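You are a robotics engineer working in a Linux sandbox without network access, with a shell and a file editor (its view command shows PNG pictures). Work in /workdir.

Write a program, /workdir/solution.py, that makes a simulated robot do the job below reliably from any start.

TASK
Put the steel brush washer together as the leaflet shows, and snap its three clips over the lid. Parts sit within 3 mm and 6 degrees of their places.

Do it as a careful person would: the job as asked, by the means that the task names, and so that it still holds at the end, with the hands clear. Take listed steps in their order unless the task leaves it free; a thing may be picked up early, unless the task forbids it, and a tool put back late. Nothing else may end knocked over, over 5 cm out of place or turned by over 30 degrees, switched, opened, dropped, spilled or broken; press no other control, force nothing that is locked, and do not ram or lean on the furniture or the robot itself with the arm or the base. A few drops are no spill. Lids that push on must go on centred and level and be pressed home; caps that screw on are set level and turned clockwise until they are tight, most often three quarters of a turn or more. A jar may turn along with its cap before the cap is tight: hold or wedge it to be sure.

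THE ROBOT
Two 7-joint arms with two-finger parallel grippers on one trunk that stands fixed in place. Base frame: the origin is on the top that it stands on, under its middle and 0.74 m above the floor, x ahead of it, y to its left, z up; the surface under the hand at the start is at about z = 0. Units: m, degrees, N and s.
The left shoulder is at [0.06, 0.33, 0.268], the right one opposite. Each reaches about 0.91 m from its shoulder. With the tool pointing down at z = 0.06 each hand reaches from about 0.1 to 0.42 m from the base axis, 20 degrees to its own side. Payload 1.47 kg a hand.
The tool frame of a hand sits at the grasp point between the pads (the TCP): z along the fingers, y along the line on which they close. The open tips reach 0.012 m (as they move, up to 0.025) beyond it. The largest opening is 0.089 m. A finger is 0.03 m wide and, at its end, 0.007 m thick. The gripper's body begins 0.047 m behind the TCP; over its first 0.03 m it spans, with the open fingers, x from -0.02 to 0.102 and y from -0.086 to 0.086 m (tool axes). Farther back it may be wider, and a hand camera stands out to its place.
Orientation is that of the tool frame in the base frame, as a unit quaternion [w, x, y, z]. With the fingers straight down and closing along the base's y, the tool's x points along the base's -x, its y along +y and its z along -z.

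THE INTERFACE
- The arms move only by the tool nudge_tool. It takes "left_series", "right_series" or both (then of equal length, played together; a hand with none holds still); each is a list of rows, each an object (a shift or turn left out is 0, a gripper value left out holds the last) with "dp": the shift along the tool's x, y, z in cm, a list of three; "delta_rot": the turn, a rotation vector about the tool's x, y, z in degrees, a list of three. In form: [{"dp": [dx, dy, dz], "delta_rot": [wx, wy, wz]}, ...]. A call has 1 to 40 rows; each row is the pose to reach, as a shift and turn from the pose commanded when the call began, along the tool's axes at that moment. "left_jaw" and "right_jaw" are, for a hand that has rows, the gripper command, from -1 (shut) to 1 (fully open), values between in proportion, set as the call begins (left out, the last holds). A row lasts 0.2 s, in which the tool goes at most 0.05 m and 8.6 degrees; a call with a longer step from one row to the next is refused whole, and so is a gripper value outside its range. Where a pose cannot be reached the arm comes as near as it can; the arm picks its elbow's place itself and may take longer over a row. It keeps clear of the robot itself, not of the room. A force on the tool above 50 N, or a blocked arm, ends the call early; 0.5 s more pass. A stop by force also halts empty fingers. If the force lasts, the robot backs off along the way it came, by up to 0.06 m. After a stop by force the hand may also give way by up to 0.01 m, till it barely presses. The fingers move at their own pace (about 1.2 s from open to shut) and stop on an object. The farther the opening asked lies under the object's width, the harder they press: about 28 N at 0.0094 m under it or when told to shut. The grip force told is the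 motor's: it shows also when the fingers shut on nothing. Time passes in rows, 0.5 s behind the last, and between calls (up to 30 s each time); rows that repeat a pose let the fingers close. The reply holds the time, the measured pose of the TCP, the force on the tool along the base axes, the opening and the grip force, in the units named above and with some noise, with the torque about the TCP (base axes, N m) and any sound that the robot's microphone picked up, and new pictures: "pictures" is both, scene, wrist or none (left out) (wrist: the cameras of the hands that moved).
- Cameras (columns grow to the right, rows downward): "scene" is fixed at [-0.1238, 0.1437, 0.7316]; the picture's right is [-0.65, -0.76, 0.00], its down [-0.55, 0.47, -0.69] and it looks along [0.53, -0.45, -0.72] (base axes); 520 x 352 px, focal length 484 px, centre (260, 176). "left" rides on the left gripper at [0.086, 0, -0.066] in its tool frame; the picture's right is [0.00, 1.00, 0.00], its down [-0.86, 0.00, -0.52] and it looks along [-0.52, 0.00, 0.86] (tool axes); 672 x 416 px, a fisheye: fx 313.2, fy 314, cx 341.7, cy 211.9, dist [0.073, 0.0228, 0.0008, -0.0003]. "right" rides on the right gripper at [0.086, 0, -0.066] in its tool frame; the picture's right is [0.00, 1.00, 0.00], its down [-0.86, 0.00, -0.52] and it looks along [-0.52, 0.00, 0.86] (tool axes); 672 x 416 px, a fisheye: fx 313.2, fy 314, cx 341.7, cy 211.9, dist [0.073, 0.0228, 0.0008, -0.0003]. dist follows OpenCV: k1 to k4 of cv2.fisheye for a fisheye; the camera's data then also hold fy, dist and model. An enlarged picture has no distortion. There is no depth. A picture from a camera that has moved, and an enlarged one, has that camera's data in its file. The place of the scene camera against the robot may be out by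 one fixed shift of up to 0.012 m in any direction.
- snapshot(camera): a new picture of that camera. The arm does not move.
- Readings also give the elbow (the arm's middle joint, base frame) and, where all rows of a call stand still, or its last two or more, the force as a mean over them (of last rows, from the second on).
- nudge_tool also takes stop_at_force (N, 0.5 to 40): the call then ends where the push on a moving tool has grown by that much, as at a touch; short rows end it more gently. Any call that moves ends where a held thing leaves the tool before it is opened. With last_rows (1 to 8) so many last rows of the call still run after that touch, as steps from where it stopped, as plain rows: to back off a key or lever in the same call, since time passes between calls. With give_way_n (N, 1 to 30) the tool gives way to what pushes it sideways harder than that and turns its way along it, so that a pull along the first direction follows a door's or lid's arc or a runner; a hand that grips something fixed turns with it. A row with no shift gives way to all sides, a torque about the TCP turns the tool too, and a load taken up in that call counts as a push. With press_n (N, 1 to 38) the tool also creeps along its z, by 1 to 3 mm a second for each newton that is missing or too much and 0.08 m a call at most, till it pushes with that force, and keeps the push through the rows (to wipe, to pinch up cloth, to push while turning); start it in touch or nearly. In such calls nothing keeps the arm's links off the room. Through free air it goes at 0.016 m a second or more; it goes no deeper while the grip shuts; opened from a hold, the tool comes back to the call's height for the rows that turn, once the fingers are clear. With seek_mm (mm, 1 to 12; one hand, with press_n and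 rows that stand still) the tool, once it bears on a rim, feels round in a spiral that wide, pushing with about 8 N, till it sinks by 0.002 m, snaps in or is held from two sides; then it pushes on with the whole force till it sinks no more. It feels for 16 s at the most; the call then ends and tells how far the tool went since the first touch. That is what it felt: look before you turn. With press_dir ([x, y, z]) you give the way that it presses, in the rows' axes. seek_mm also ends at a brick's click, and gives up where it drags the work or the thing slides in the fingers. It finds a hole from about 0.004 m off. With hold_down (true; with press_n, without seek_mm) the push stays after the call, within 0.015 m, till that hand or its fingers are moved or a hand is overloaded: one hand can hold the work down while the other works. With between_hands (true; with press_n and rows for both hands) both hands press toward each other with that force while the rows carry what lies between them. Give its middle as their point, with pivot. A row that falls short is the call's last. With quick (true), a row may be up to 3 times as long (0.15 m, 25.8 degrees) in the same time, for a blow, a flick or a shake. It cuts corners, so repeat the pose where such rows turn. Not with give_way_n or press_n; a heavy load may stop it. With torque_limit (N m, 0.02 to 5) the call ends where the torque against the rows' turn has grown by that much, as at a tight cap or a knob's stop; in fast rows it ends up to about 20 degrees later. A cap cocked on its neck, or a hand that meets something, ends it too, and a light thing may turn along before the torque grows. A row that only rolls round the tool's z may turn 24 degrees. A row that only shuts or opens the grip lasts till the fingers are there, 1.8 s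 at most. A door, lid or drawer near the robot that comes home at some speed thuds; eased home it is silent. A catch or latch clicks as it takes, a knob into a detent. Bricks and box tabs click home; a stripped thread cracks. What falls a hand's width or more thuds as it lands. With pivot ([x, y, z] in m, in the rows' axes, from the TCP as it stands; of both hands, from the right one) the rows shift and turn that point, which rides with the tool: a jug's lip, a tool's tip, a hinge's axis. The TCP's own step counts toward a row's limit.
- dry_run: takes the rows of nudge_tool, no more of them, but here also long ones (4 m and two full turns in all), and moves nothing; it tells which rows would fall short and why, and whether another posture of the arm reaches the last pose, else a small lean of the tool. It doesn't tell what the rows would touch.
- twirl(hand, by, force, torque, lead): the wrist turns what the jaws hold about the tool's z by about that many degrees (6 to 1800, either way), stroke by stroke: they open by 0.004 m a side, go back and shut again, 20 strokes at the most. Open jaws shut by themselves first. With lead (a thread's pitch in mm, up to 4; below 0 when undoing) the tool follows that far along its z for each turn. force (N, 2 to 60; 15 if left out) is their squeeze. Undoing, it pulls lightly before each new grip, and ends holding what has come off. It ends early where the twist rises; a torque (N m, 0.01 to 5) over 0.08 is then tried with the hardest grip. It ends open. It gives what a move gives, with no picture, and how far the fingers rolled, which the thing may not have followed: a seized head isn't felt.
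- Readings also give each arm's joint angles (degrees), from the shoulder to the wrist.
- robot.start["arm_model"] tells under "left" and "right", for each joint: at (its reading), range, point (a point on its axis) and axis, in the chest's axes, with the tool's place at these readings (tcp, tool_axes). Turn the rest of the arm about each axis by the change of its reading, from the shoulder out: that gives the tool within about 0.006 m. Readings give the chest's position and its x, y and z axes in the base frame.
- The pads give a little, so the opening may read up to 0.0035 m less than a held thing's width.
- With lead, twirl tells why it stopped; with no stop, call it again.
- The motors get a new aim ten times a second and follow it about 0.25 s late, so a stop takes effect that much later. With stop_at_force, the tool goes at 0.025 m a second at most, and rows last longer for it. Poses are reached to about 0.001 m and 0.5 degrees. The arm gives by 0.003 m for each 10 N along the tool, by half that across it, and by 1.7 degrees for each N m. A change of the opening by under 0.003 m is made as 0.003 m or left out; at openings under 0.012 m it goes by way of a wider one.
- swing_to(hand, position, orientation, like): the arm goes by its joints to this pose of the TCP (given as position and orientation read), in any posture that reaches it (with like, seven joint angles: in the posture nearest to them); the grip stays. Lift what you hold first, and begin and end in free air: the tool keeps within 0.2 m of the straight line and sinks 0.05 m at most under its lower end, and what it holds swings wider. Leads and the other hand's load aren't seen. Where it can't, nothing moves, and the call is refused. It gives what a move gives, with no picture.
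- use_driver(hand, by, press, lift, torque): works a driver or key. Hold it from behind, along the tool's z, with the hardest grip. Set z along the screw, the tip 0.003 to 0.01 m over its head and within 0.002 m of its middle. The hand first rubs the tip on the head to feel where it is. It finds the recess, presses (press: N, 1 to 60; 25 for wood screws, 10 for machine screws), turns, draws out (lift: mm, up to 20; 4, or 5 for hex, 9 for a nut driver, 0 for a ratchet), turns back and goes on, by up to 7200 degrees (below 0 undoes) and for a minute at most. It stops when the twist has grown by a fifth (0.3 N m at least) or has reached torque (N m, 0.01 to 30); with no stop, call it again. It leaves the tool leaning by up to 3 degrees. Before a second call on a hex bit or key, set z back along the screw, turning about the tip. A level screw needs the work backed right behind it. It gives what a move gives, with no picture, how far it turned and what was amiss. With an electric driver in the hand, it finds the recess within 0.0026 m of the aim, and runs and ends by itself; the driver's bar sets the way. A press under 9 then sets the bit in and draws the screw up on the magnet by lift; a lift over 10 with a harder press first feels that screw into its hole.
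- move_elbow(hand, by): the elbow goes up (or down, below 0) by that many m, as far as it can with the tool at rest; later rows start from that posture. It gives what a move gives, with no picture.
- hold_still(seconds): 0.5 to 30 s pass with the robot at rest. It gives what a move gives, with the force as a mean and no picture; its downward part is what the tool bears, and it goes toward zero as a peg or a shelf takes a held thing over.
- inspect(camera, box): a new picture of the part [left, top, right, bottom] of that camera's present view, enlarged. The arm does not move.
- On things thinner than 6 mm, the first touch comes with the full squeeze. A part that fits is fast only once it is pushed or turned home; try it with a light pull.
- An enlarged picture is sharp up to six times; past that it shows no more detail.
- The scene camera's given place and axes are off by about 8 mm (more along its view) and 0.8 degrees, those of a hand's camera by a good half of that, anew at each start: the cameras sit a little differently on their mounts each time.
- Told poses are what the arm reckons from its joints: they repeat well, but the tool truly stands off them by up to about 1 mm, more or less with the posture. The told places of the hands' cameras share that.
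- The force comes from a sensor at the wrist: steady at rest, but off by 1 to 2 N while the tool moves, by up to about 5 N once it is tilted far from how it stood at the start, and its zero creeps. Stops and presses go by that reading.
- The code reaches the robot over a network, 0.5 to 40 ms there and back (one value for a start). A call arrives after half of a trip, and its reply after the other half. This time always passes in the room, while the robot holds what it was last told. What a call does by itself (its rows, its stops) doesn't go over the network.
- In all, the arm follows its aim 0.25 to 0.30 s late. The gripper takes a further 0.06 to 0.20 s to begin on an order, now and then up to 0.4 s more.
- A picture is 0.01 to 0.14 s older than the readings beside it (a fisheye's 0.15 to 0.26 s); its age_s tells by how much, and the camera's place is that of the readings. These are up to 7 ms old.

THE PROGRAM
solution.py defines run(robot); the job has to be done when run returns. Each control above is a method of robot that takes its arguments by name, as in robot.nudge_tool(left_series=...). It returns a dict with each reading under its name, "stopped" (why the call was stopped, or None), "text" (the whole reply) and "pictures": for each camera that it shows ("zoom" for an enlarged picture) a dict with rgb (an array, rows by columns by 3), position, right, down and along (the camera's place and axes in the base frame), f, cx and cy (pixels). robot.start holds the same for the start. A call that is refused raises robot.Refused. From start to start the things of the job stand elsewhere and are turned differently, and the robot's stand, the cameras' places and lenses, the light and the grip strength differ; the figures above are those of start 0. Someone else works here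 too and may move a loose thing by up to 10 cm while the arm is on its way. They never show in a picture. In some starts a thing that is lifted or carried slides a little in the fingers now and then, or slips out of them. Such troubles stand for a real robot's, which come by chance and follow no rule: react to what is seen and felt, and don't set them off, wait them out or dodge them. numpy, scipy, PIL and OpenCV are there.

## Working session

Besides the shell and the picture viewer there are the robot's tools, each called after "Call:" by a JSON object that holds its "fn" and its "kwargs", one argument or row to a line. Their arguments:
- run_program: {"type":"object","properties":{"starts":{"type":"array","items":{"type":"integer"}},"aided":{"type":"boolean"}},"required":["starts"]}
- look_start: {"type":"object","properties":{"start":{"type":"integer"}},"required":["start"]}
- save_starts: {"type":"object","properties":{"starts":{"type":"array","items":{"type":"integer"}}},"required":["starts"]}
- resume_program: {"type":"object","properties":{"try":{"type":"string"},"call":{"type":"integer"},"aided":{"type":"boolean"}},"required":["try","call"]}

Start 0 reads:
clock: 0.0
left_position: [0.4554, -0.0829, 0.306]
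left_orientation: [0.0, 0.0, 1.0, 0.0]
left_contact_force: [0.0, 0.0, 0.0]
left_moment: [0.0, 0.0, 0.0]
left_grip_width: 0.0888
left_gripper_force: 0.1
left_joint angles: [42.1, 19.2, 5.3, 79.5, -1.8, 81.4, -132.6]
left_elbow: [0.1651, 0.2291, 0.5281]
right_position: [0.2679, -0.3772, 0.3403]
right_orientation: [0.0, 0.0, 1.0, 0.0]
right_contact_force: [0.0, 0.0, 0.0]
right_moment: [0.0, 0.0, 0.0]
right_grip_width: 0.0888
right_gripper_force: 0.0
right_joint angles: [-60.2, -60.7, 23.4, 137.3, 20.7, 100.5, 135.7]
right_elbow: [-0.0371, -0.118, 0.4531]
chest position: [-0.0001, 0.0001, 0.268]
chest axes: [[1.0, 0.0, 0.0], [0.0, 1.0, 0.0], [0.0, 0.0, 1.0]]
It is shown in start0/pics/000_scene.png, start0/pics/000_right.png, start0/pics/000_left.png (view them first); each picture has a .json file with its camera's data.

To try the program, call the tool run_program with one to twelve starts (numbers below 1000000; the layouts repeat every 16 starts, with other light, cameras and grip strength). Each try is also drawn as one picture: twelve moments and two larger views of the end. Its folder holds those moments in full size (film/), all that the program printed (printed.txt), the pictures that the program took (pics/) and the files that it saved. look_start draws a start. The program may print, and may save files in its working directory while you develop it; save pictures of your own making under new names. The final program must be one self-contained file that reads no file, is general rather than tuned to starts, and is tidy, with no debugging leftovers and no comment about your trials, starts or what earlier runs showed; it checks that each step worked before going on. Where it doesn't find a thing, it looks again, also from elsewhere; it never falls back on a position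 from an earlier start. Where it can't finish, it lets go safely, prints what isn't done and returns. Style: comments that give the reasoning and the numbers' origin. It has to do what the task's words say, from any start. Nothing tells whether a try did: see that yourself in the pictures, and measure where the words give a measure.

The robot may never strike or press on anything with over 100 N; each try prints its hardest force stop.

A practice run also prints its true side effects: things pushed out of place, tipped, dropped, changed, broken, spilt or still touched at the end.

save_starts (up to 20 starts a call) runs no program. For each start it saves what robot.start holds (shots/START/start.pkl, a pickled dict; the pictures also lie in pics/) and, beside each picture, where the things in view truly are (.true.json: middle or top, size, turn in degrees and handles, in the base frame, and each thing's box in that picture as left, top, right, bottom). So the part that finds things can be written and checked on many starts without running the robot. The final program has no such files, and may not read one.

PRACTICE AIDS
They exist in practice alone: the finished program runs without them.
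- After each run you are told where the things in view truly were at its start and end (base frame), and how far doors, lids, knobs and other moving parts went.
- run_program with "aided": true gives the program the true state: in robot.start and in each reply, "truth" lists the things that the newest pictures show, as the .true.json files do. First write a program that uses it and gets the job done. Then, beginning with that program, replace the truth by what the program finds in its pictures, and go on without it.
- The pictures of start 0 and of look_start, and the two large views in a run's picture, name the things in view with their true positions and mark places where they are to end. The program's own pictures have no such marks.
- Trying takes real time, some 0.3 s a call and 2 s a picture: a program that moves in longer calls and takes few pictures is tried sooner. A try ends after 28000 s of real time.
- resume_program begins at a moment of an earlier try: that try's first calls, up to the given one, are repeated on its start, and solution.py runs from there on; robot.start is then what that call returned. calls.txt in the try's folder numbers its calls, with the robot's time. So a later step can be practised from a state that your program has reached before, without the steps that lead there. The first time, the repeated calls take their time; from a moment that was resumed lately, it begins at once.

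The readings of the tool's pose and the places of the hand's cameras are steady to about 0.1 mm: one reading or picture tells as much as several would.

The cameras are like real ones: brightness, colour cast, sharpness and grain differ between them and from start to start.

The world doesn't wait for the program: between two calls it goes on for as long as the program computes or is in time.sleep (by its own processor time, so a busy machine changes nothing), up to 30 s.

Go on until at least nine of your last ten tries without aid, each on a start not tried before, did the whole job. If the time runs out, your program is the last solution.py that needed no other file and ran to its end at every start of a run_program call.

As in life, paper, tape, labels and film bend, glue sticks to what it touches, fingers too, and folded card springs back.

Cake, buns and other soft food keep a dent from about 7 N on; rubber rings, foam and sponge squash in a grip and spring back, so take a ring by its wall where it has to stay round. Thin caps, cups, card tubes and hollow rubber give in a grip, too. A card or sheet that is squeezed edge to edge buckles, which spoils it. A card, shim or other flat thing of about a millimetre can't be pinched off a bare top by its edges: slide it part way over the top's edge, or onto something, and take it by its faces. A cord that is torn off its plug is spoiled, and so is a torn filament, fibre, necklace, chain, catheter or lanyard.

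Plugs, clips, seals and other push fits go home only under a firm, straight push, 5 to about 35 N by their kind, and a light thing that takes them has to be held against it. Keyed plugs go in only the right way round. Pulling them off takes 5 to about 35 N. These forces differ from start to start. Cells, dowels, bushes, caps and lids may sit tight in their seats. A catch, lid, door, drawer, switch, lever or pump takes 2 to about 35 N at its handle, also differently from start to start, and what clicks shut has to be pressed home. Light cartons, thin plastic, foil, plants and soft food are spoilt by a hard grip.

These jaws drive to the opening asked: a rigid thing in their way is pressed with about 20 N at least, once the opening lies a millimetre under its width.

```bash
cd /workdir; ls -laR . | head -50; for f in start0/pics/*.json; do echo $f; cat $f; echo; done; nproc; free -g; python3 -V; pip list 2>/dev/null
```

```text
.:
total 16
drwxr-xr-x  4 agent agent 4096 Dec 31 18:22 .
drwxr-xr-x 22 root  root  4096 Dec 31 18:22 ..
drwxr-xr-x  2 agent agent 4096 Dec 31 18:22 pics
drwxr-xr-x  3 agent agent 4096 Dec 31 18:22 start0

./pics:
total 8
drwxr-xr-x 2 agent agent 4096 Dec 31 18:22 .
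drwxr-xr-x 4 agent agent 4096 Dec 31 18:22 ..

./start0:
total 12
drwxr-xr-x 3 agent agent 4096 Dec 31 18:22 .
drwxr-xr-x 4 agent agent 4096 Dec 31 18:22 ..
drwxr-xr-x 2 agent agent 4096 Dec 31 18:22 pics

./start0/pics:
total 1100
drwxr-xr-x 2 agent agent   4096 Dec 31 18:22 .
drwxr-xr-x 3 agent agent   4096 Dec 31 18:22 ..
-rw-r--r-- 1 agent agent    271 Jan  1  1970 000_left.json
-rw-r--r-- 1 agent agent 404120 Jan  1  1970 000_left.png
-rw-r--r-- 1 agent agent    271 Jan  1  1970 000_right.json
-rw-r--r-- 1 agent agent 392672 Jan  1  1970 000_right.png
-rw-r--r-- 1 agent agent    199 Jan  1  1970 000_scene.json
-rw-r--r-- 1 agent agent 305189 Jan  1  1970 000_scene.png
start0/pics/000_left.json
{"position": [0.3693, -0.0826, 0.3729], "right": [0.0005, 1.0, 0.0014], "down": [0.8556, -0.0011, 0.5175], "along": [0.5175, 0.0009, -0.8556], "f": 313.2, "cx": 341.7, "cy": 211.9, "fy": 314.0, "dist": [0.073, 0.0228, 0.0008, -0.0003], "model": "fisheye", "age_s": 0.179}
start0/pics/000_right.json
{"position": [0.1817, -0.3777, 0.4067], "right": [0.0004, 1.0, 0.0015], "down": [0.8555, -0.0011, 0.5177], "along": [0.5177, 0.0011, -0.8555], "f": 313.2, "cx": 341.7, "cy": 211.9, "fy": 314.0, "dist": [0.073, 0.0228, 0.0008, -0.0003], "model": "fisheye", "age_s": 0.216}
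start0/pics/000_scene.json
{"position": [-0.1238, 0.1437, 0.7316], "right": [-0.647, -0.7625, 0.0], "down": [-0.5521, 0.4685, -0.6897], "along": [0.5259, -0.4462, -0.7241], "f": 483.6, "cx": 260.0, "cy": 176.0, "age_s": 0.053}
2
               total        used        free      shared  buff/cache   available
Mem:               3           0           3           0           0           3
Swap:              0           0           0
Python 3.13.15
```

View /workdir/start0/pics/000_scene.png

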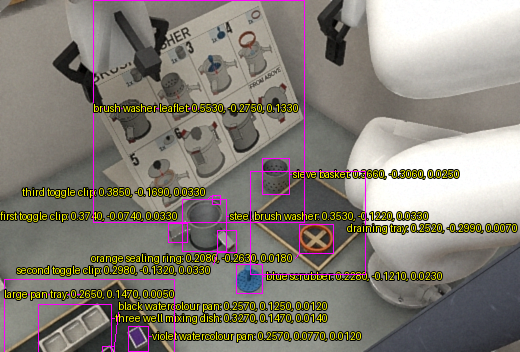

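View /workdir/start0/pics/000_right.png

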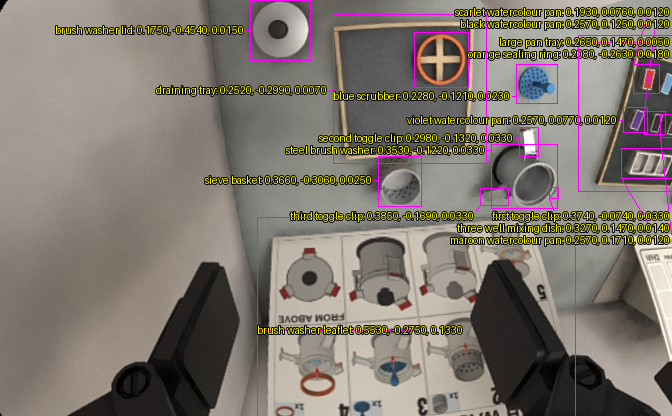

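View /workdir/start0/pics/000_left.png

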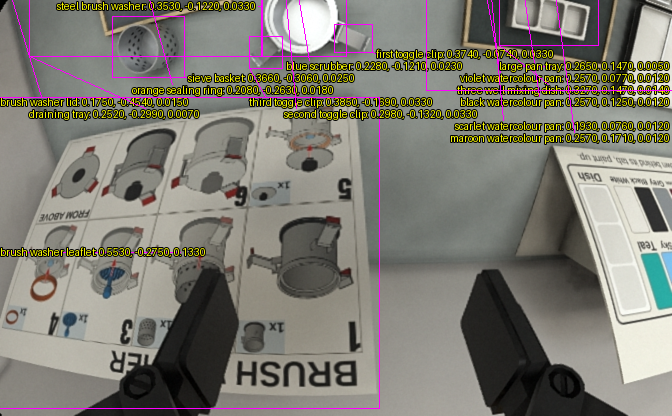

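Call:
{"fn": "save_starts", "kwargs": {
  "starts": [0,1,2,3,4,5,6,7,8,9,10,11,12,13,14,15]
}}

```text
shots/0: start.pkl, pics/000_scene.true.json, pics/000_right.true.json, pics/000_left.true.json
shots/1: start.pkl, pics/000_scene.true.json, pics/000_right.true.json, pics/000_left.true.json
shots/2: start.pkl, pics/000_scene.true.json, pics/000_right.true.json, pics/000_left.true.json
shots/3: start.pkl, pics/000_scene.true.json, pics/000_right.true.json, pics/000_left.true.json
shots/4: start.pkl, pics/000_scene.true.json, pics/000_right.true.json, pics/000_left.true.json
shots/5: start.pkl, pics/000_scene.true.json, pics/000_right.true.json, pics/000_left.true.json
shots/6: start.pkl, pics/000_scene.true.json, pics/000_right.true.json, pics/000_left.true.json
shots/7: start.pkl, pics/000_scene.true.json, pics/000_right.true.json, pics/000_left.true.json
shots/8: start.pkl, pics/000_scene.true.json, pics/000_right.true.json, pics/000_left.true.json
shots/9: start.pkl, pics/000_scene.true.json, pics/000_right.true.json, pics/000_left.true.json
shots/10: start.pkl, pics/000_scene.true.json, pics/000_right.true.json, pics/000_left.true.json
shots/11: start.pkl, pics/000_scene.true.json, pics/000_right.true.json, pics/000_left.true.json
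shots/12: start.pkl, pics/000_scene.true.json, pics/000_right.true.json, pics/000_left.true.json
shots/13: start.pkl, pics/000_scene.true.json, pics/000_right.true.json, pics/000_left.true.json
shots/14: start.pkl, pics/000_scene.true.json, pics/000_right.true.json, pics/000_left.true.json
shots/15: start.pkl, pics/000_scene.true.json, pics/000_right.true.json, pics/000_left.true.json
```

```bash
cd /workdir; ls -R shots/0; cat shots/0/pics/000_right.true.json; python3 -c "
import pickle
d=pickle.load(open('shots/0/start.pkl','rb'))
for k,v in d.items():
    if k=='pictures':
        for c,p in v.items(): print(c,{kk:(vv if kk!='rgb' else vv.shape) for kk,vv in p.items()})
    else: print(k,':',v)
"; python3 -c "import cv2,scipy,numpy,PIL;print(cv2.__version__,scipy.__version__,numpy.__version__,PIL.__version__)"; python3 -c "import matplotlib"; python3 -c "import torch"; python3 -c "import mujoco"
```

```text
shots/0:
pics
start.pkl

shots/0/pics:
000_left.json
000_left.png
000_left.true.json
000_right.json
000_right.png
000_right.true.json
000_scene.json
000_scene.png
000_scene.true.json
{"time_s": 0.0, "things": [{"name": "steel brush washer", "centre": [0.353, -0.122, 0.033], "size": [0.08, 0.074, 0.066], "yaw": 157.0, "tilt": 0, "foot_top_z": [0.0, 0.066], "box": [491, 144, 557, 208]}, {"name": "sieve basket", "centre": [0.366, -0.306, 0.025], "size": [0.052, 0.052, 0.05], "yaw": -175.0, "tilt": 0, "foot_top_z": [0.0, 0.05], "box": [378, 156, 421, 206]}, {"name": "blue scrubber", "centre": [0.228, -0.121, 0.023], "size": [0.045, 0.045, 0.045], "yaw": -69.0, "tilt": 0, "foot_top_z": [0.0, 0.045], "box": [516, 64, 557, 103]}, {"name": "orange sealing ring", "centre": [0.208, -0.263, 0.018], "size": [0.06, 0.06, 0.007], "yaw": -85.0, "tilt": 0, "foot_top_z": [0.014,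 0.021], "box": [414, 32, 468, 87]}, {"name": "brush washer lid", "centre": [0.175, -0.454, 0.015], "size": [0.066, 0.066, 0.03], "yaw": 150.0, "tilt": 0, "foot_top_z": [0.0, 0.03], "box": [250, 0, 310, 60]}, {"name": "first toggle clip", "centre": [0.374, -0.074, 0.033], "handles": [[0.377, -0.067, 0.024]], "moves": "turns", "axis": [-0.92, 0.39, 0.0], "pivot": [0.367, -0.091, 0.042], "now": 115.0, "shut_open": [0.0, 115.0], "box": [549, 187, 558, 198]}, {"name": "third toggle clip", "centre": [0.385, -0.169, 0.033], "handles": [[0.39, -0.176, 0.024]], "moves": "turns", "axis": [0.8, 0.6, 0.0], "pivot": [0.375, -0.155, 0.042], "now": 115.0, "shut_open": [0.0, 115.0], "box": [480, 188, 508, 205]}, {"name": "brush washer leaflet", "centre": [0.553, -0.275, 0.133], "size": [0.42, 0.193, 0.265], "yaw": -85.0, "tilt": 0, "foot_top_z": [0.0, 0.265], "box": [257, 217, 575, 440]}, {"name": "second toggle clip", "centre": [0.298, -0.132, 0.033], "handles": [[0.29, -0.133, 0.024]], "moves": "turns", "axis": [0.12, -0.99, 0.0], "pivot": [0.315, -0.13, 0.042], "now": 115.0, "shut_open": [0.0, 115.0], "box": [519, 127, 538, 156]}, {"name": "draining tray", "centre": [0.252, -0.299, 0.007], "size": [0.17, 0.17, 0.014], "yaw": -85.0, "tilt": 0, "foot_top_z": [0.0, 0.014], "box": [333, 14, 486, 163]}, {"name": "violet watercolour pan", "centre": [0.257, 0.077, 0.012], "size": [0.019, 0.03, 0.012], "yaw": -96.0, "tilt": 0, "foot_top_z": [0.006, 0.018], "box": [623, 107, 647, 132]}, {"name": "three well mixing dish", "centre": [0.327, 0.147, 0.014], "size": [0.1, 0.04, 0.016], "yaw": -90.0, "tilt": 0, "foot_top_z": [0.006, 0.022], "box": [621, 148, 674, 178]}, {"name": "black watercolour pan", "centre": [0.257, 0.125, 0.012], "size": [0.019, 0.03, 0.012], "yaw": -87.0, "tilt": 0, "foot_top_z":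 [0.006, 0.018], "box": [644, 111, 665, 134]}, {"name": "scarlet watercolour pan", "centre": [0.193, 0.076, 0.012], "size": [0.019, 0.03, 0.012], "yaw": -85.0, "tilt": 0, "foot_top_z": [0.006, 0.018], "box": [633, 64, 659, 93]}, {"name": "large pan tray", "centre": [0.265, 0.147, 0.005], "size": [0.2, 0.22, 0.01], "yaw": -90.0, "tilt": 0, "foot_top_z": [0.0, 0.01], "box": [578, 35, 726, 191]}, {"name": "maroon watercolour pan", "centre": [0.257, 0.171, 0.012], "size": [0.019, 0.03, 0.012], "yaw": -92.0, "tilt": 0, "foot_top_z": [0.006, 0.018], "box": [660, 114, 682, 137]}]}stopped : None
text : clock: 0.0
left_position: [0.4554, -0.0829, 0.306]
left_orientation: [0.0, 0.0, 1.0, 0.0]
left_contact_force: [0.0, 0.0, 0.0]
left_moment: [0.0, 0.0, 0.0]
left_grip_width: 0.0888
left_gripper_force: 0.1
left_joint angles: [42.1, 19.2, 5.3, 79.5, -1.8, 81.4, -132.6]
left_elbow: [0.1651, 0.2291, 0.5281]
right_position: [0.2679, -0.3772, 0.3403]
right_orientation: [0.0, 0.0, 1.0, 0.0]
right_contact_force: [0.0, 0.0, 0.0]
right_moment: [0.0, 0.0, 0.0]
right_grip_width: 0.0888
right_gripper_force: 0.0
right_joint angles: [-60.2, -60.7, 23.4, 137.3, 20.7, 100.5, 135.7]
right_elbow: [-0.0371, -0.118, 0.4531]
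chest position: [-0.0001, 0.0001, 0.268]
chest axes: [[1.0, 0.0, 0.0], [0.0, 1.0, 0.0], [0.0, 0.0, 1.0]]
clock : 0.0
left_position : [0.4554, -0.0829, 0.306]
left_orientation : [0.0, 0.0, 1.0, 0.0]
left_contact_force : [0.0, 0.0, 0.0]
left_moment : [0.0, 0.0, 0.0]
left_grip_width : 0.0888
left_gripper_force : 0.1
left_joint angles : [42.1, 19.2, 5.3, 79.5, -1.8, 81.4, -132.6]
left_elbow : [0.1651, 0.2291, 0.5281]
right_position : [0.2679, -0.3772, 0.3403]
right_orientation : [0.0, 0.0, 1.0, 0.0]
right_contact_force : [0.0, 0.0, 0.0]
right_moment : [0.0, 0.0, 0.0]
right_grip_width : 0.0888
right_gripper_force : 0.0
right_joint angles : [-60.2, -60.7, 23.4, 137.3, 20.7, 100.5, 135.7]
right_elbow : [-0.0371, -0.118, 0.4531]
chest position : [-0.0001, 0.0001, 0.268]
chest axes : [[1.0, 0.0, 0.0], [0.0, 1.0, 0.0], [0.0, 0.0, 1.0]]
scene {'position': array([-0.1238,  0.1437,  0.7316]), 'right': array([-0.647 , -0.7625,  0.    ]), 'down': array([-0.5521,  0.4685, -0.6897]), 'along': array([ 0.5259, -0.4462, -0.7241]), 'f': 483.6, 'cx': 260.0, 'cy': 176.0, 'age_s': 0.053, 'rgb': (352, 520, 3)}
right {'position': array([ 0.1817, -0.3777,  0.4067]), 'right': array([4.0e-04, 1.0e+00, 1.5e-03]), 'down': array([ 0.8555, -0.0011,  0.5177]), 'along': array([ 0.5177,  0.0011, -0.8555]), 'f': 313.2, 'cx': 341.7, 'cy': 211.9, 'fy': 314.0, 'dist': array([ 0.073 ,  0.0228,  0.0008, -0.0003]), 'model': 'fisheye', 'age_s': 0.216, 'rgb': (416, 672, 3)}
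left {'position': array([ 0.3693, -0.0826,  0.3729]), 'right': array([5.0e-04, 1.0e+00, 1.4e-03]), 'down': array([ 0.8556, -0.0011,  0.5175]), 'along': array([ 0.5175,  0.0009, -0.8556]), 'f': 313.2, 'cx': 341.7, 'cy': 211.9, 'fy': 314.0, 'dist': array([ 0.073 ,  0.0228,  0.0008, -0.0003]), 'model': 'fisheye', 'age_s': 0.179, 'rgb': (416, 672, 3)}
arm_model : {'left': {'at': [42.08, 19.16, 5.31, 79.54, -1.78, 81.41, -132.63], 'range': [[-175.0, 175.0], [-116.0, 118.0], [-175.0, 175.0], [-3.0, 181.0], [-175.0, 175.0], [-95.0, 178.0], [-175.0, 175.0]], 'point': [[0.06, 0.33, 0.0], [0.06, 0.33, 0.0], [0.1314, 0.2656, 0.2768], [0.1648, 0.2289, 0.2596], [0.4038, -0.0272, 0.2849], [0.4038, -0.0272, 0.2849], [0.4553, -0.083, 0.1879]], 'axis': [[0.0, 0.0, -1.0], [0.6701, 0.7422, 0.0], [-0.2436, 0.2199, -0.9446], [0.7321, 0.6805, -0.0304], [-0.6698, 0.7273, 0.1498], [0.7357, 0.6774, 0.0004], [0.0, -0.0006, 1.0]], 'slides': [False, False, False, False, False, False, False], 'tcp': [0.4553, -0.0829, 0.0381], 'tool_axes': [[-1.0, -0.0001, 0.0], [-0.0001, 1.0, 0.0006], [0.0, 0.0006, -1.0]]}, 'right': {'at': [-60.18, -60.72, 23.44, 137.35, 20.7, 100.54, 135.72], 'range': [[-175.0, 175.0], [-116.0, 118.0], [-175.0, 175.0], [-3.0, 181.0], [-175.0, 175.0], [-95.0, 178.0], [-175.0, 175.0]], 'point': [[0.06, -0.33, 0.0], [0.06, -0.33, 0.0], [-0.0671, -0.1083, 0.1433], [-0.0373, -0.1183, 0.1854], [0.2135, -0.3246, 0.3191], [0.2135, -0.3246, 0.3191], [0.2679, -0.3775, 0.2221]], 'axis': [[0.0, 0.0, 1.0], [0.8676, 0.4973, 0.0], [-0.4338, 0.7567, 0.4891], [0.6992, 0.6251, -0.347], [0.7041, -0.6863, 0.1824], [0.6979, 0.7162, 0.0007], [0.0002, 0.0008, -1.0]], 'slides': [False, False, False, False, False, False, False], 'tcp': [0.268, -0.3774, 0.0723], 'tool_axes': [[-1.0, -0.0004, -0.0002], [-0.0004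, 1.0, 0.0008], [0.0002, 0.0008, -1.0]]}}
4.12.0 1.16.1 2.3.5 12.3.0Traceback (most recent call last):
  File "<string>", line 1, in <module>
    import matplotlib
ModuleNotFoundError: No module named 'matplotlib'
Traceback (most recent call last):
  File "<string>", line 1, in <module>
    import torch
ModuleNotFoundError: No module named 'torch'
```

```bash
cd /workdir; cat > summ.py <<'E'
import json,pickle,glob
for s in range(16):
    d=pickle.load(open(f'shots/{s}/start.pkl','rb'))
    th={}
    for c in ('scene','left','right'):
        for t in json.load(open(f'shots/{s}/pics/000_{c}.true.json'))['things']:
            th.setdefault(t['name'],(t,[]))[1].append(c[0])
    print('==',s,d['left_position'],d['left_orientation'],d['right_position'],d['right_orientation'],d['chest position'],d['pictures']['scene']['position'],d['pictures']['scene']['along'])
    for n,(t,c) in sorted(th.items()):
        if 'waterc' in n: continue
        print('  ',n,t['centre'],t.get('size'),t.get('yaw'),t.get('tilt'),t.get('foot_top_z'),t.get('pivot',''),t.get('now',''),''.join(c))
E
python3 summ.py
```

```text
== 0 [0.4554, -0.0829, 0.306] [0.0, 0.0, 1.0, 0.0] [0.2679, -0.3772, 0.3403] [0.0, 0.0, 1.0, 0.0] [-0.0001, 0.0001, 0.268] [-0.1238  0.1437  0.7316] [ 0.5259 -0.4462 -0.7241]
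   blue scrubber [0.228, -0.121, 0.023] [0.045, 0.045, 0.045] -69.0 0 [0.0, 0.045]   slr
   brush washer leaflet [0.553, -0.275, 0.133] [0.42, 0.193, 0.265] -85.0 0 [0.0, 0.265]   slr
   brush washer lid [0.175, -0.454, 0.015] [0.066, 0.066, 0.03] 150.0 0 [0.0, 0.03]   slr
   draining tray [0.252, -0.299, 0.007] [0.17, 0.17, 0.014] -85.0 0 [0.0, 0.014]   slr
   first toggle clip [0.374, -0.074, 0.033] None None None None [0.367, -0.091, 0.042] 115.0 slr
   large pan tray [0.265, 0.147, 0.005] [0.2, 0.22, 0.01] -90.0 0 [0.0, 0.01]   slr
   orange sealing ring [0.208, -0.263, 0.018] [0.06, 0.06, 0.007] -85.0 0 [0.014, 0.021]   slr
   second toggle clip [0.298, -0.132, 0.033] None None None None [0.315, -0.13, 0.042] 115.0 slr
   sieve basket [0.366, -0.306, 0.025] [0.052, 0.052, 0.05] -175.0 0 [0.0, 0.05]   slr
   steel brush washer [0.353, -0.122, 0.033] [0.08, 0.074, 0.066] 157.0 0 [0.0, 0.066]   slr
   third toggle clip [0.385, -0.169, 0.033] None None None None [0.375, -0.155, 0.042] 115.0 slr
   three well mixing dish [0.327, 0.147, 0.014] [0.1, 0.04, 0.016] -90.0 0 [0.006, 0.022]   slr
== 1 [0.3876, -0.055, 0.3269] [0.0, -0.001, 1.0, 0.0] [0.4446, -0.4933, 0.3525] [0.0, -0.001, 1.0, 0.0] [0.0001, -0.0, 0.268] [-0.0192  0.0893  0.795 ] [ 0.4723 -0.4993 -0.7264]
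   blue scrubber [0.465, -0.494, 0.023] [0.045, 0.045, 0.045] 107.0 0 [0.0, 0.045]   slr
   brush washer leaflet [0.614, -0.365, 0.133] [0.42, 0.193, 0.265] -90.0 0 [0.0, 0.265]   slr
   brush washer lid [0.311, -0.509, 0.016] [0.066, 0.066, 0.03] 41.0 3 [-0.001, 0.034]   slr
   draining tray [0.331, -0.393, 0.007] [0.17, 0.17, 0.014] -90.0 0 [0.0, 0.014]   slr
   large pan tray [0.315, 0.097, 0.005] [0.2, 0.22, 0.01] -90.0 0 [0.0, 0.01]   slr
   orange sealing ring [0.291, -0.353, 0.018] [0.06, 0.06, 0.007] -90.0 0 [0.014, 0.021]   slr
   second toggle clip [0.338, -0.201, 0.033] None None None None [0.326, -0.214, 0.042] 115.0 slr
   sieve basket [0.426, -0.188, 0.025] [0.052, 0.052, 0.05] -42.0 0 [0.0, 0.05]   slr
   steel brush washer [0.302, -0.245, 0.033] [0.08, 0.074, 0.066] 18.0 0 [0.0, 0.066]   slr
   third toggle clip [0.247, -0.23, 0.033] None None None None [0.264, -0.234, 0.042] 115.0 slr
   three well mixing dish [0.377, 0.097, 0.014] [0.1, 0.04, 0.016] -90.0 0 [0.006, 0.022]   slr
== 2 [0.4589, -0.0571, 0.2331] [0.0, 0.0, 1.0, 0.0] [0.2805, -0.3691, 0.2653] [0.002, -0.001, 1.0, -0.001] [0.0, -0.0001, 0.268] [-0.1789  0.1929  0.7813] [ 0.5037 -0.4974 -0.7063]
   blue scrubber [0.301, -0.386, 0.023] [0.045, 0.045, 0.045] -131.0 0 [0.0, 0.045]   slr
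   brush washer leaflet [0.626, -0.266, 0.133] [0.42, 0.193, 0.265] -89.0 0 [0.0, 0.265]   slr
   brush washer lid [0.395, -0.183, 0.015] [0.066, 0.066, 0.03] -161.0 0 [0.0, 0.03]   slr
   draining tray [0.229, -0.233, 0.007] [0.17, 0.17, 0.014] -79.0 0 [0.0, 0.014]   slr
   first toggle clip [0.332, -0.021, 0.033] None None None None [0.319, -0.033, 0.042] 115.0 slr
   large pan tray [0.315, 0.197, 0.005] [0.2, 0.22, 0.01] -90.0 0 [0.0, 0.01]   slr
   orange sealing ring [0.182, -0.202, 0.018] [0.06, 0.06, 0.007] -79.0 0 [0.014, 0.021]   slr
   second toggle clip [0.24, -0.043, 0.033] None None None None [0.257, -0.048, 0.042] 115.0 slr
   sieve basket [0.409, -0.327, 0.025] [0.052, 0.052, 0.05] 80.0 0 [0.0, 0.05]   slr
   steel brush washer [0.295, -0.057, 0.033] [0.08, 0.074, 0.066] 134.0 0 [0.0, 0.066]   slr
   third toggle clip [0.305, -0.112, 0.033] None None None None [0.301, -0.095, 0.042] 115.0 slr
   three well mixing dish [0.377, 0.197, 0.014] [0.1, 0.04, 0.016] -90.0 0 [0.006, 0.022]   slr
== 3 [0.463, -0.0017, 0.3094] [0.0, -0.001, 1.0, 0.0] [0.3733, -0.5206, 0.2985] [0.001, 0.002, 1.0, -0.001] [-0.0001, -0.0, 0.2681] [-0.042   0.2955  0.734 ] [ 0.3933 -0.6565 -0.6436]
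   blue scrubber [0.191, -0.185, 0.023] [0.045, 0.045, 0.045] 136.0 0 [0.0, 0.045]   slr
   brush washer leaflet [0.564, -0.353, 0.133] [0.42, 0.193, 0.265] -90.0 0 [0.0, 0.265]   slr
   brush washer lid [0.165, -0.574, 0.016] [0.066, 0.066, 0.03] -30.0 4 [-0.001, 0.034]   slr
   draining tray [0.284, -0.502, 0.007] [0.17, 0.17, 0.014] -112.0 0 [0.0, 0.014]   slr
   first toggle clip [0.204, -0.279, 0.033] None None None None [0.222, -0.278, 0.042] 115.0 slr
   large pan tray [0.265, 0.047, 0.005] [0.2, 0.22, 0.01] -90.0 0 [0.0, 0.01]   slr
   orange sealing ring [0.262, -0.45, 0.018] [0.06, 0.06, 0.007] -112.0 0 [0.014, 0.021]   slr
   second toggle clip [0.291, -0.32, 0.033] None None None None [0.28, -0.305, 0.042] 115.0 slr
   sieve basket [0.373, -0.156, 0.025] [0.052, 0.052, 0.05] -29.0 0 [0.0, 0.05]   slr
   steel brush washer [0.256, -0.275, 0.033] [0.08, 0.074, 0.066] -85.0 0 [0.0, 0.066]   slr
   third toggle clip [0.283, -0.225, 0.033] None None None None [0.275, -0.241, 0.042] 115.0 slr
   three well mixing dish [0.327, 0.047, 0.014] [0.1, 0.04, 0.016] -90.0 0 [0.006, 0.022]   slr
== 4 [0.4627, -0.0061, 0.3227] [0.0, 0.0, 1.0, 0.0] [0.2767, -0.3711, 0.3581] [0.002, -0.001, 1.0, 0.0] [0.0, -0.0, 0.2679] [0.0567 0.0128 0.9524] [ 0.3081 -0.2263 -0.924 ]
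   blue scrubber [0.441, -0.158, 0.023] [0.045, 0.045, 0.045] -110.0 0 [0.0, 0.045]   slr
   brush washer leaflet [0.602, -0.265, 0.133] [0.42, 0.193, 0.265] -91.0 0 [0.0, 0.265]   slr
   brush washer lid [0.419, -0.436, 0.015] [0.066, 0.066, 0.03] 71.0 0 [0.0, 0.03]   slr
   draining tray [0.335, -0.295, 0.007] [0.17, 0.17, 0.014] -90.0 0 [0.0, 0.014]   slr
   first toggle clip [0.231, -0.113, 0.033] None None None None [0.249, -0.115, 0.042] 115.0 slr
   large pan tray [0.315, 0.197, 0.005] [0.2, 0.22, 0.01] -90.0 0 [0.0, 0.01]   slr
   orange sealing ring [0.295, -0.255, 0.018] [0.06, 0.06, 0.007] -90.0 0 [0.014, 0.021]   slr
   second toggle clip [0.305, -0.173, 0.033] None None None None [0.299, -0.156, 0.042] 115.0 slr
   sieve basket [0.155, -0.173, 0.025] [0.052, 0.052, 0.05] 18.0 0 [0.0, 0.05]   slr
   steel brush washer [0.283, -0.121, 0.033] [0.08, 0.074, 0.066] -99.0 0 [0.0, 0.066]   slr
   third toggle clip [0.32, -0.078, 0.033] None None None None [0.309, -0.092, 0.042] 115.0 slr
   three well mixing dish [0.377, 0.197, 0.014] [0.1, 0.04, 0.016] -90.0 0 [0.006, 0.022]   slr
== 5 [0.4617, -0.032, 0.3504] [0.0, 0.0, 1.0, 0.0] [0.3143, -0.3403, 0.287] [0.001, -0.001, 1.0, 0.001] [0.0, -0.0002, 0.268] [-0.2217  0.206   0.6826] [ 0.5852 -0.5289 -0.6147]
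   blue scrubber [0.419, -0.062, 0.023] [0.045, 0.045, 0.045] 78.0 0 [0.0, 0.045]   slr
   brush washer leaflet [0.606, -0.236, 0.133] [0.42, 0.193, 0.265] -84.0 0 [0.0, 0.265]   slr
   brush washer lid [0.383, -0.434, 0.015] [0.066, 0.066, 0.03] 58.0 0 [0.0, 0.03]   slr
   draining tray [0.335, -0.295, 0.007] [0.17, 0.17, 0.014] -90.0 0 [0.0, 0.014]   slr
   first toggle clip [0.322, -0.008, 0.033] None None None None [0.322, -0.026, 0.042] 115.0 slr
   large pan tray [0.315, 0.197, 0.005] [0.2, 0.22, 0.01] -90.0 0 [0.0, 0.01]   slr
   orange sealing ring [0.295, -0.255, 0.018] [0.06, 0.06, 0.007] -90.0 0 [0.014, 0.021]   slr
   second toggle clip [0.272, -0.089, 0.033] None None None None [0.288, -0.081, 0.042] 115.0 slr
   sieve basket [0.18, -0.215, 0.025] [0.052, 0.052, 0.05] -37.0 0 [0.0, 0.05]   slr
   steel brush washer [0.321, -0.06, 0.033] [0.08, 0.074, 0.066] 178.0 0 [0.0, 0.066]   slr
   third toggle clip [0.368, -0.092, 0.033] None None None None [0.352, -0.082, 0.042] 115.0 slr
   three well mixing dish [0.377, 0.197, 0.014] [0.1, 0.04, 0.016] -90.0 0 [0.006, 0.022]   slr
== 6 [0.4567, -0.0726, 0.2574] [-0.001, 0.0, 1.0, 0.0] [0.2773, -0.3705, 0.357] [0.0, 0.0, 1.0, 0.001] [-0.0, 0.0, 0.2679] [-0.168   0.1362  0.7712] [ 0.581  -0.34   -0.7395]
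   blue scrubber [0.394, -0.276, 0.023] [0.045, 0.045, 0.045] -162.0 0 [0.0, 0.045]   slr
   brush washer leaflet [0.614, -0.201, 0.133] [0.42, 0.193, 0.265] -86.0 0 [0.0, 0.265]   slr
   brush washer lid [0.214, -0.406, 0.015] [0.066, 0.066, 0.03] 18.0 0 [0.0, 0.03]   slr
   draining tray [0.231, -0.202, 0.007] [0.17, 0.17, 0.014] -109.0 0 [0.0, 0.014]   slr
   first toggle clip [0.248, 0.02, 0.033] None None None None [0.262, 0.008, 0.042] 115.0 slr
   large pan tray [0.315, 0.197, 0.005] [0.2, 0.22, 0.01] -90.0 0 [0.0, 0.01]   slr
   orange sealing ring [0.206, -0.151, 0.018] [0.06, 0.06, 0.007] -109.0 0 [0.014, 0.021]   slr
   second toggle clip [0.278, -0.07, 0.033] None None None None [0.282, -0.053, 0.042] 115.0 slr
   sieve basket [0.373, -0.371, 0.025] [0.052, 0.052, 0.05] 130.0 0 [0.0, 0.05]   slr
   steel brush washer [0.287, -0.014, 0.033] [0.08, 0.074, 0.066] -132.0 0 [0.0, 0.066]   slr
   third toggle clip [0.342, 0.001, 0.033] None None None None [0.325, -0.005, 0.042] 115.0 slr
   three well mixing dish [0.377, 0.197, 0.014] [0.1, 0.04, 0.016] -90.0 0 [0.006, 0.022]   slr
== 7 [0.4551, -0.0804, 0.2639] [0.0, 0.0, 1.0, 0.0] [0.1524, -0.6082, 0.2958] [-0.001, 0.001, 1.0, 0.001] [-0.0, -0.0, 0.2681] [0.0607 0.1919 0.8562] [ 0.299  -0.566  -0.7683]
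   blue scrubber [0.139, -0.512, 0.023] [0.045, 0.045, 0.045] 82.0 0 [0.0, 0.045]   slr
   brush washer lid [0.278, -0.311, 0.015] [0.066, 0.066, 0.03] 177.0 0 [0.0, 0.03]   slr
   first toggle clip [0.294, -0.218, 0.033] None None None None [0.301, -0.202, 0.042] 115.0 slr
   large pan tray [0.315, -0.003, 0.005] [0.2, 0.22, 0.01] -90.0 0 [0.0, 0.01]   slr
   orange sealing ring [0.319, -0.47, 0.018] [0.06, 0.06, 0.007] -102.0 0 [0.014, 0.021]   slr
   second toggle clip [0.371, -0.162, 0.033] None None None None [0.353, -0.164, 0.042] 115.0 slr
   sieve basket [0.445, -0.363, 0.025] [0.052, 0.052, 0.05] 172.0 0 [0.0, 0.05]   slr
   steel brush washer [0.315, -0.171, 0.033] [0.08, 0.074, 0.066] -25.0 0 [0.0, 0.066]   slr
   third toggle clip [0.284, -0.123, 0.033] None None None None [0.295, -0.137, 0.042] 115.0 slr
   three well mixing dish [0.377, -0.003, 0.014] [0.1, 0.04, 0.016] -90.0 0 [0.006, 0.022]   slr
== 8 [0.3845, -0.075, 0.316] [0.0, 0.0, 1.0, -0.001] [0.277, -0.3719, 0.2809] [0.003, 0.002, 1.0, 0.0] [-0.0001, -0.0, 0.268] [-0.1128  0.2109  0.7526] [ 0.5163 -0.4626 -0.7208]
   blue scrubber [0.474, -0.327, 0.023] [0.045, 0.045, 0.045] -82.0 0 [0.0, 0.045]   slr
   brush washer leaflet [0.623, -0.232, 0.133] [0.42, 0.193, 0.265] -92.0 0 [0.0, 0.265]   slr
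   brush washer lid [0.181, -0.253, 0.015] [0.066, 0.066, 0.03] -164.0 0 [0.0, 0.03]   slr
   draining tray [0.335, -0.295, 0.007] [0.17, 0.17, 0.014] -90.0 0 [0.0, 0.014]   slr
   first toggle clip [0.251, -0.077, 0.033] None None None None [0.236, -0.085, 0.042] 115.0 slr
   large pan tray [0.315, 0.197, 0.005] [0.2, 0.22, 0.01] -90.0 0 [0.0, 0.01]   slr
   orange sealing ring [0.295, -0.255, 0.018] [0.06, 0.06, 0.007] -90.0 0 [0.014, 0.021]   slr
   second toggle clip [0.156, -0.075, 0.033] None None None None [0.171, -0.084, 0.042] 115.0 slr
   sieve basket [0.417, -0.076, 0.025] [0.052, 0.052, 0.05] 97.0 0 [0.0, 0.05]   slr
   steel brush washer [0.206, -0.102, 0.033] [0.08, 0.074, 0.066] 119.0 0 [0.0, 0.066]   slr
   third toggle clip [0.202, -0.158, 0.033] None None None None [0.202, -0.14, 0.042] 115.0 slr
   three well mixing dish [0.377, 0.197, 0.014] [0.1, 0.04, 0.016] -90.0 0 [0.006, 0.022]   slr
== 9 [0.3903, -0.0329, 0.3138] [0.0, 0.0, 1.0, 0.001] [0.2691, -0.3773, 0.3167] [0.0, -0.002, 1.0, -0.002] [0.0002, -0.0002, 0.2682] [-0.1086  0.1557  0.8252] [ 0.4593 -0.3391 -0.821 ]
   blue scrubber [0.251, -0.25, 0.029] [0.045, 0.045, 0.045] 98.0 0 [0.006, 0.051]   slr
   brush washer leaflet [0.59, -0.185, 0.133] [0.42, 0.193, 0.265] -94.0 0 [0.0, 0.265]   slr
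   brush washer lid [0.418, -0.308, 0.015] [0.066, 0.066, 0.03] -23.0 0 [0.0, 0.03]   slr
   draining tray [0.227, -0.29, 0.007] [0.17, 0.17, 0.014] -77.0 0 [0.0, 0.014]   slr
   first toggle clip [0.319, -0.151, 0.033] None None None None [0.328, -0.136, 0.042] 115.0 slr
   large pan tray [0.315, 0.197, 0.005] [0.2, 0.22, 0.01] -90.0 0 [0.0, 0.01]   slr
   orange sealing ring [0.179, -0.26, 0.018] [0.06, 0.06, 0.007] -77.0 0 [0.014, 0.021]   slr
   second toggle clip [0.402, -0.104, 0.033] None None None None [0.384, -0.104, 0.042] 115.0 slr
   sieve basket [0.221, -0.051, 0.025] [0.052, 0.052, 0.05] 7.0 0 [0.0, 0.05]   slr
   steel brush washer [0.345, -0.106, 0.033] [0.08, 0.074, 0.066] -30.0 0 [0.0, 0.066]   slr
   third toggle clip [0.319, -0.056, 0.033] None None None None [0.328, -0.071, 0.042] 115.0 slr
   three well mixing dish [0.377, 0.197, 0.014] [0.1, 0.04, 0.016] -90.0 0 [0.006, 0.022]   slr
== 10 [0.3878, -0.052, 0.2949] [0.0, 0.0, 1.0, 0.0] [0.4466, -0.4597, 0.2677] [0.0, 0.0, 1.0, 0.0] [0.0001, -0.0001, 0.2679] [-0.0284  0.262   0.7074] [ 0.3297 -0.65   -0.6847]
   blue scrubber [0.211, -0.259, 0.023] [0.045, 0.045, 0.045] 85.0 0 [0.0, 0.045]   slr
   brush washer leaflet [0.585, -0.248, 0.133] [0.42, 0.193, 0.265] -95.0 0 [0.0, 0.265]   slr
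   brush washer lid [0.147, -0.489, 0.015] [0.066, 0.066, 0.03] -58.0 0 [0.0, 0.03]   slr
   draining tray [0.35, -0.374, 0.007] [0.17, 0.17, 0.014] -92.0 0 [0.0, 0.014]   slr
   first toggle clip [0.234, -0.066, 0.033] None None None None [0.251, -0.071, 0.042] 115.0 slr
   large pan tray [0.315, 0.097, 0.005] [0.2, 0.22, 0.01] -90.0 0 [0.0, 0.01]   slr
   orange sealing ring [0.311, -0.333, 0.018] [0.06, 0.06, 0.007] -92.0 0 [0.014, 0.021]   slr
   second toggle clip [0.301, -0.134, 0.033] None None None None [0.296, -0.116, 0.042] 115.0 slr
   sieve basket [0.328, -0.173, 0.025] [0.052, 0.052, 0.05] -96.0 0 [0.0, 0.05]   slr
   steel brush washer [0.284, -0.08, 0.033] [0.08, 0.074, 0.066] -105.0 0 [0.0, 0.066]   slr
   third toggle clip [0.326, -0.042, 0.033] None None None None [0.313, -0.054, 0.042] 115.0 slr
   three well mixing dish [0.377, 0.097, 0.014] [0.1, 0.04, 0.016] -90.0 0 [0.006, 0.022]   slr
== 11 [0.458, -0.0629, 0.2335] [0.0, 0.001, 1.0, 0.0] [0.4239, -0.4807, 0.2739] [0.0, 0.0, 1.0, 0.0] [-0.0002, -0.0001, 0.2681] [-0.2417  0.2288  0.7274] [ 0.4803 -0.6058 -0.6343]
   blue scrubber [0.127, -0.493, 0.023] [0.045, 0.045, 0.045] -116.0 0 [0.0, 0.045]   slr
   brush washer leaflet [0.564, -0.365, 0.133] [0.42, 0.193, 0.265] -90.0 0 [0.0, 0.265]   slr
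   brush washer lid [0.309, -0.215, 0.015] [0.066, 0.066, 0.03] -73.0 0 [0.0, 0.03]   slr
   draining tray [0.285, -0.395, 0.007] [0.17, 0.17, 0.014] -90.0 0 [0.0, 0.014]   slr
   first toggle clip [0.281, -0.035, 0.033] None None None None [0.274, -0.051, 0.042] 115.0 slr
   large pan tray [0.265, 0.097, 0.005] [0.2, 0.22, 0.01] -90.0 0 [0.0, 0.01]   slr
   orange sealing ring [0.245, -0.355, 0.018] [0.06, 0.06, 0.007] -90.0 0 [0.014, 0.021]   slr
   second toggle clip [0.204, -0.092, 0.033] None None None None [0.222, -0.09, 0.042] 115.0 slr
   sieve basket [0.412, -0.382, 0.025] [0.052, 0.052, 0.05] -43.0 0 [0.0, 0.05]   slr
   steel brush washer [0.26, -0.083, 0.033] [0.08, 0.074, 0.066] 157.0 0 [0.0, 0.066]   slr
   third toggle clip [0.292, -0.13, 0.033] None None None None [0.281, -0.115, 0.042] 115.0 slr
   three well mixing dish [0.327, 0.097, 0.014] [0.1, 0.04, 0.016] -90.0 0 [0.006, 0.022]   slr
== 12 [0.3885, -0.05, 0.3119] [0.0, 0.0, 1.0, 0.0] [0.3203, -0.4303, 0.3137] [0.001, 0.0, 1.0, 0.0] [0.0, 0.0, 0.268] [-0.018   0.2418  0.7089] [ 0.3741 -0.6401 -0.671 ]
   blue scrubber [0.365, -0.2, 0.023] [0.045, 0.045, 0.045] 100.0 0 [0.0, 0.045]   slr
   brush washer lid [0.178, -0.432, 0.015] [0.066, 0.066, 0.03] -24.0 0 [0.0, 0.03]   slr
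   draining tray [0.379, -0.407, 0.007] [0.17, 0.17, 0.014] -95.0 0 [0.0, 0.014]   slr
   first toggle clip [0.303, -0.156, 0.033] None None None None [0.288, -0.165, 0.042] 115.0 slr
   large pan tray [0.315, 0.097, 0.005] [0.2, 0.22, 0.01] -90.0 0 [0.0, 0.01]   slr
   orange sealing ring [0.343, -0.364, 0.018] [0.06, 0.06, 0.007] -95.0 0 [0.014, 0.021]   slr
   second toggle clip [0.208, -0.158, 0.033] None None None None [0.223, -0.166, 0.042] 115.0 slr
   sieve basket [0.451, -0.179, 0.025] [0.052, 0.052, 0.05] 141.0 0 [0.0, 0.05]   slr
   steel brush washer [0.258, -0.183, 0.033] [0.08, 0.074, 0.066] 121.0 0 [0.0, 0.066]   slr
   third toggle clip [0.257, -0.24, 0.033] None None None None [0.256, -0.222, 0.042] 115.0 slr
   three well mixing dish [0.377, 0.097, 0.014] [0.1, 0.04, 0.016] -90.0 0 [0.006, 0.022]   slr
== 13 [0.4615, -0.0223, 0.3024] [-0.001, 0.0, 1.0, 0.0] [0.2915, -0.3592, 0.2708] [0.0, -0.001, 1.0, 0.0] [0.0, 0.0, 0.2681] [-0.1117  0.3146  0.6315] [ 0.5484 -0.5959 -0.5867]
   blue scrubber [0.446, -0.282, 0.023] [0.045, 0.045, 0.045] 1.0 0 [0.0, 0.045]   slr
   brush washer leaflet [0.595, -0.239, 0.133] [0.42, 0.193, 0.265] -86.0 0 [0.0, 0.265]   slr
   brush washer lid [0.151, -0.24, 0.015] [0.066, 0.066, 0.03] 96.0 0 [0.0, 0.03]   slr
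   draining tray [0.335, -0.295, 0.007] [0.17, 0.17, 0.014] -90.0 0 [0.0, 0.014]   slr
   first toggle clip [0.369, -0.17, 0.033] None None None None [0.379, -0.155, 0.042] 115.0 slr
   large pan tray [0.315, 0.197, 0.005] [0.2, 0.22, 0.01] -90.0 0 [0.0, 0.01]   slr
   orange sealing ring [0.295, -0.255, 0.018] [0.06, 0.06, 0.007] -90.0 0 [0.014, 0.021]   slr
   second toggle clip [0.456, -0.13, 0.033] None None None None [0.438, -0.129, 0.042] 115.0 slr
   sieve basket [0.277, -0.031, 0.025] [0.052, 0.052, 0.05] 176.0 0 [0.0, 0.05]   slr
   steel brush washer [0.399, -0.127, 0.033] [0.08, 0.074, 0.066] -36.0 0 [0.0, 0.066]   slr
   third toggle clip [0.378, -0.075, 0.033] None None None None [0.385, -0.091, 0.042] 115.0 slr
   three well mixing dish [0.377, 0.197, 0.014] [0.1, 0.04, 0.016] -90.0 0 [0.006, 0.022]   slr
== 14 [0.4585, -0.0626, 0.255] [0.0, 0.0, 1.0, 0.0] [0.339, -0.3828, 0.2566] [0.0, -0.001, 1.0, 0.0] [-0.0001, -0.0001, 0.268] [-0.009   0.1745  0.7987] [ 0.4195 -0.49   -0.7642]
   blue scrubber [0.466, -0.31, 0.023] [0.045, 0.045, 0.045] -127.0 0 [0.0, 0.045]   slr
   brush washer leaflet [0.622, -0.252, 0.133] [0.42, 0.193, 0.265] -87.0 0 [0.0, 0.265]   slr
   brush washer lid [0.187, -0.238, 0.015] [0.066, 0.066, 0.03] 99.0 0 [0.0, 0.03]   slr
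   draining tray [0.335, -0.295, 0.007] [0.17, 0.17, 0.014] -90.0 0 [0.0, 0.014]   slr
   first toggle clip [0.434, -0.135, 0.033] None None None None [0.426, -0.119, 0.042] 115.0 slr
   large pan tray [0.315, 0.197, 0.005] [0.2, 0.22, 0.01] -90.0 0 [0.0, 0.01]   slr
   orange sealing ring [0.295, -0.255, 0.018] [0.06, 0.06, 0.007] -90.0 0 [0.014, 0.021]   slr
   second toggle clip [0.44, -0.04, 0.033] None None None None [0.43, -0.055, 0.042] 115.0 slr
   sieve basket [0.29, -0.122, 0.025] [0.052, 0.052, 0.05] 17.0 0 [0.0, 0.05]   slr
   steel brush washer [0.411, -0.089, 0.033] [0.08, 0.074, 0.066] 26.0 0 [0.0, 0.066]   slr
   third toggle clip [0.355, -0.083, 0.033] None None None None [0.373, -0.084, 0.042] 115.0 slr
   three well mixing dish [0.377, 0.197, 0.014] [0.1, 0.04, 0.016] -90.0 0 [0.006, 0.022]   slr
== 15 [0.5427, -0.0016, 0.2561] [0.0, -0.001, 1.0, 0.0] [0.2821, -0.3675, 0.255] [0.001, -0.001, 1.0, 0.0] [0.0, 0.0002, 0.2679] [-0.2173  0.2269  0.7138] [ 0.5922 -0.5083 -0.6252]
   blue scrubber [0.266, -0.085, 0.023] [0.045, 0.045, 0.045] 87.0 0 [0.0, 0.045]   slr
   brush washer leaflet [0.625, -0.302, 0.133] [0.42, 0.193, 0.265] -89.0 0 [0.0, 0.265]   slr
   brush washer lid [0.167, -0.297, 0.015] [0.066, 0.066, 0.03] -94.0 0 [0.0, 0.03]   slr
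   draining tray [0.386, -0.342, 0.007] [0.17, 0.17, 0.014] -108.0 0 [0.0, 0.014]   slr
   first toggle clip [0.39, -0.047, 0.033] None None None None [0.393, -0.065, 0.042] 115.0 slr
   large pan tray [0.315, 0.147, 0.005] [0.2, 0.22, 0.01] -90.0 0 [0.0, 0.01]   slr
   orange sealing ring [0.361, -0.291, 0.018] [0.06, 0.06, 0.007] -108.0 0 [0.014, 0.021]   slr
   second toggle clip [0.357, -0.136, 0.033] None None None None [0.37, -0.125, 0.042] 115.0 slr
   sieve basket [0.181, -0.193, 0.025] [0.052, 0.052, 0.05] 2.0 0 [0.0, 0.05]   slr
   steel brush washer [0.399, -0.098, 0.033] [0.08, 0.074, 0.066] -170.0 0 [0.0, 0.066]   slr
   third toggle clip [0.451, -0.12, 0.033] None None None None [0.434, -0.114, 0.042] 115.0 slr
   three well mixing dish [0.377, 0.147, 0.014] [0.1, 0.04, 0.016] -90.0 0 [0.006, 0.022]   slr
```

```bash
cd /workdir; cat > mont.py <<'E'
import cv2,numpy as np
for cam in ('scene','right','left'):
  for g in range(2):
    ims=[cv2.imread(f'shots/{s}/pics/000_{cam}.png') for s in range(g*8,g*8+8)]
    for i,im in enumerate(ims): cv2.putText(im,str(g*8+i),(5,25),0,0.8,(0,0,255),2)
    ims.append(ims[0]*0)
    cv2.imwrite(f'pics/m_{cam}{g}.png',np.vstack([np.hstack(ims[r*3:r*3+3]) for r in range(3)]))
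E
python3 mont.py
```

```text
(no output)
```

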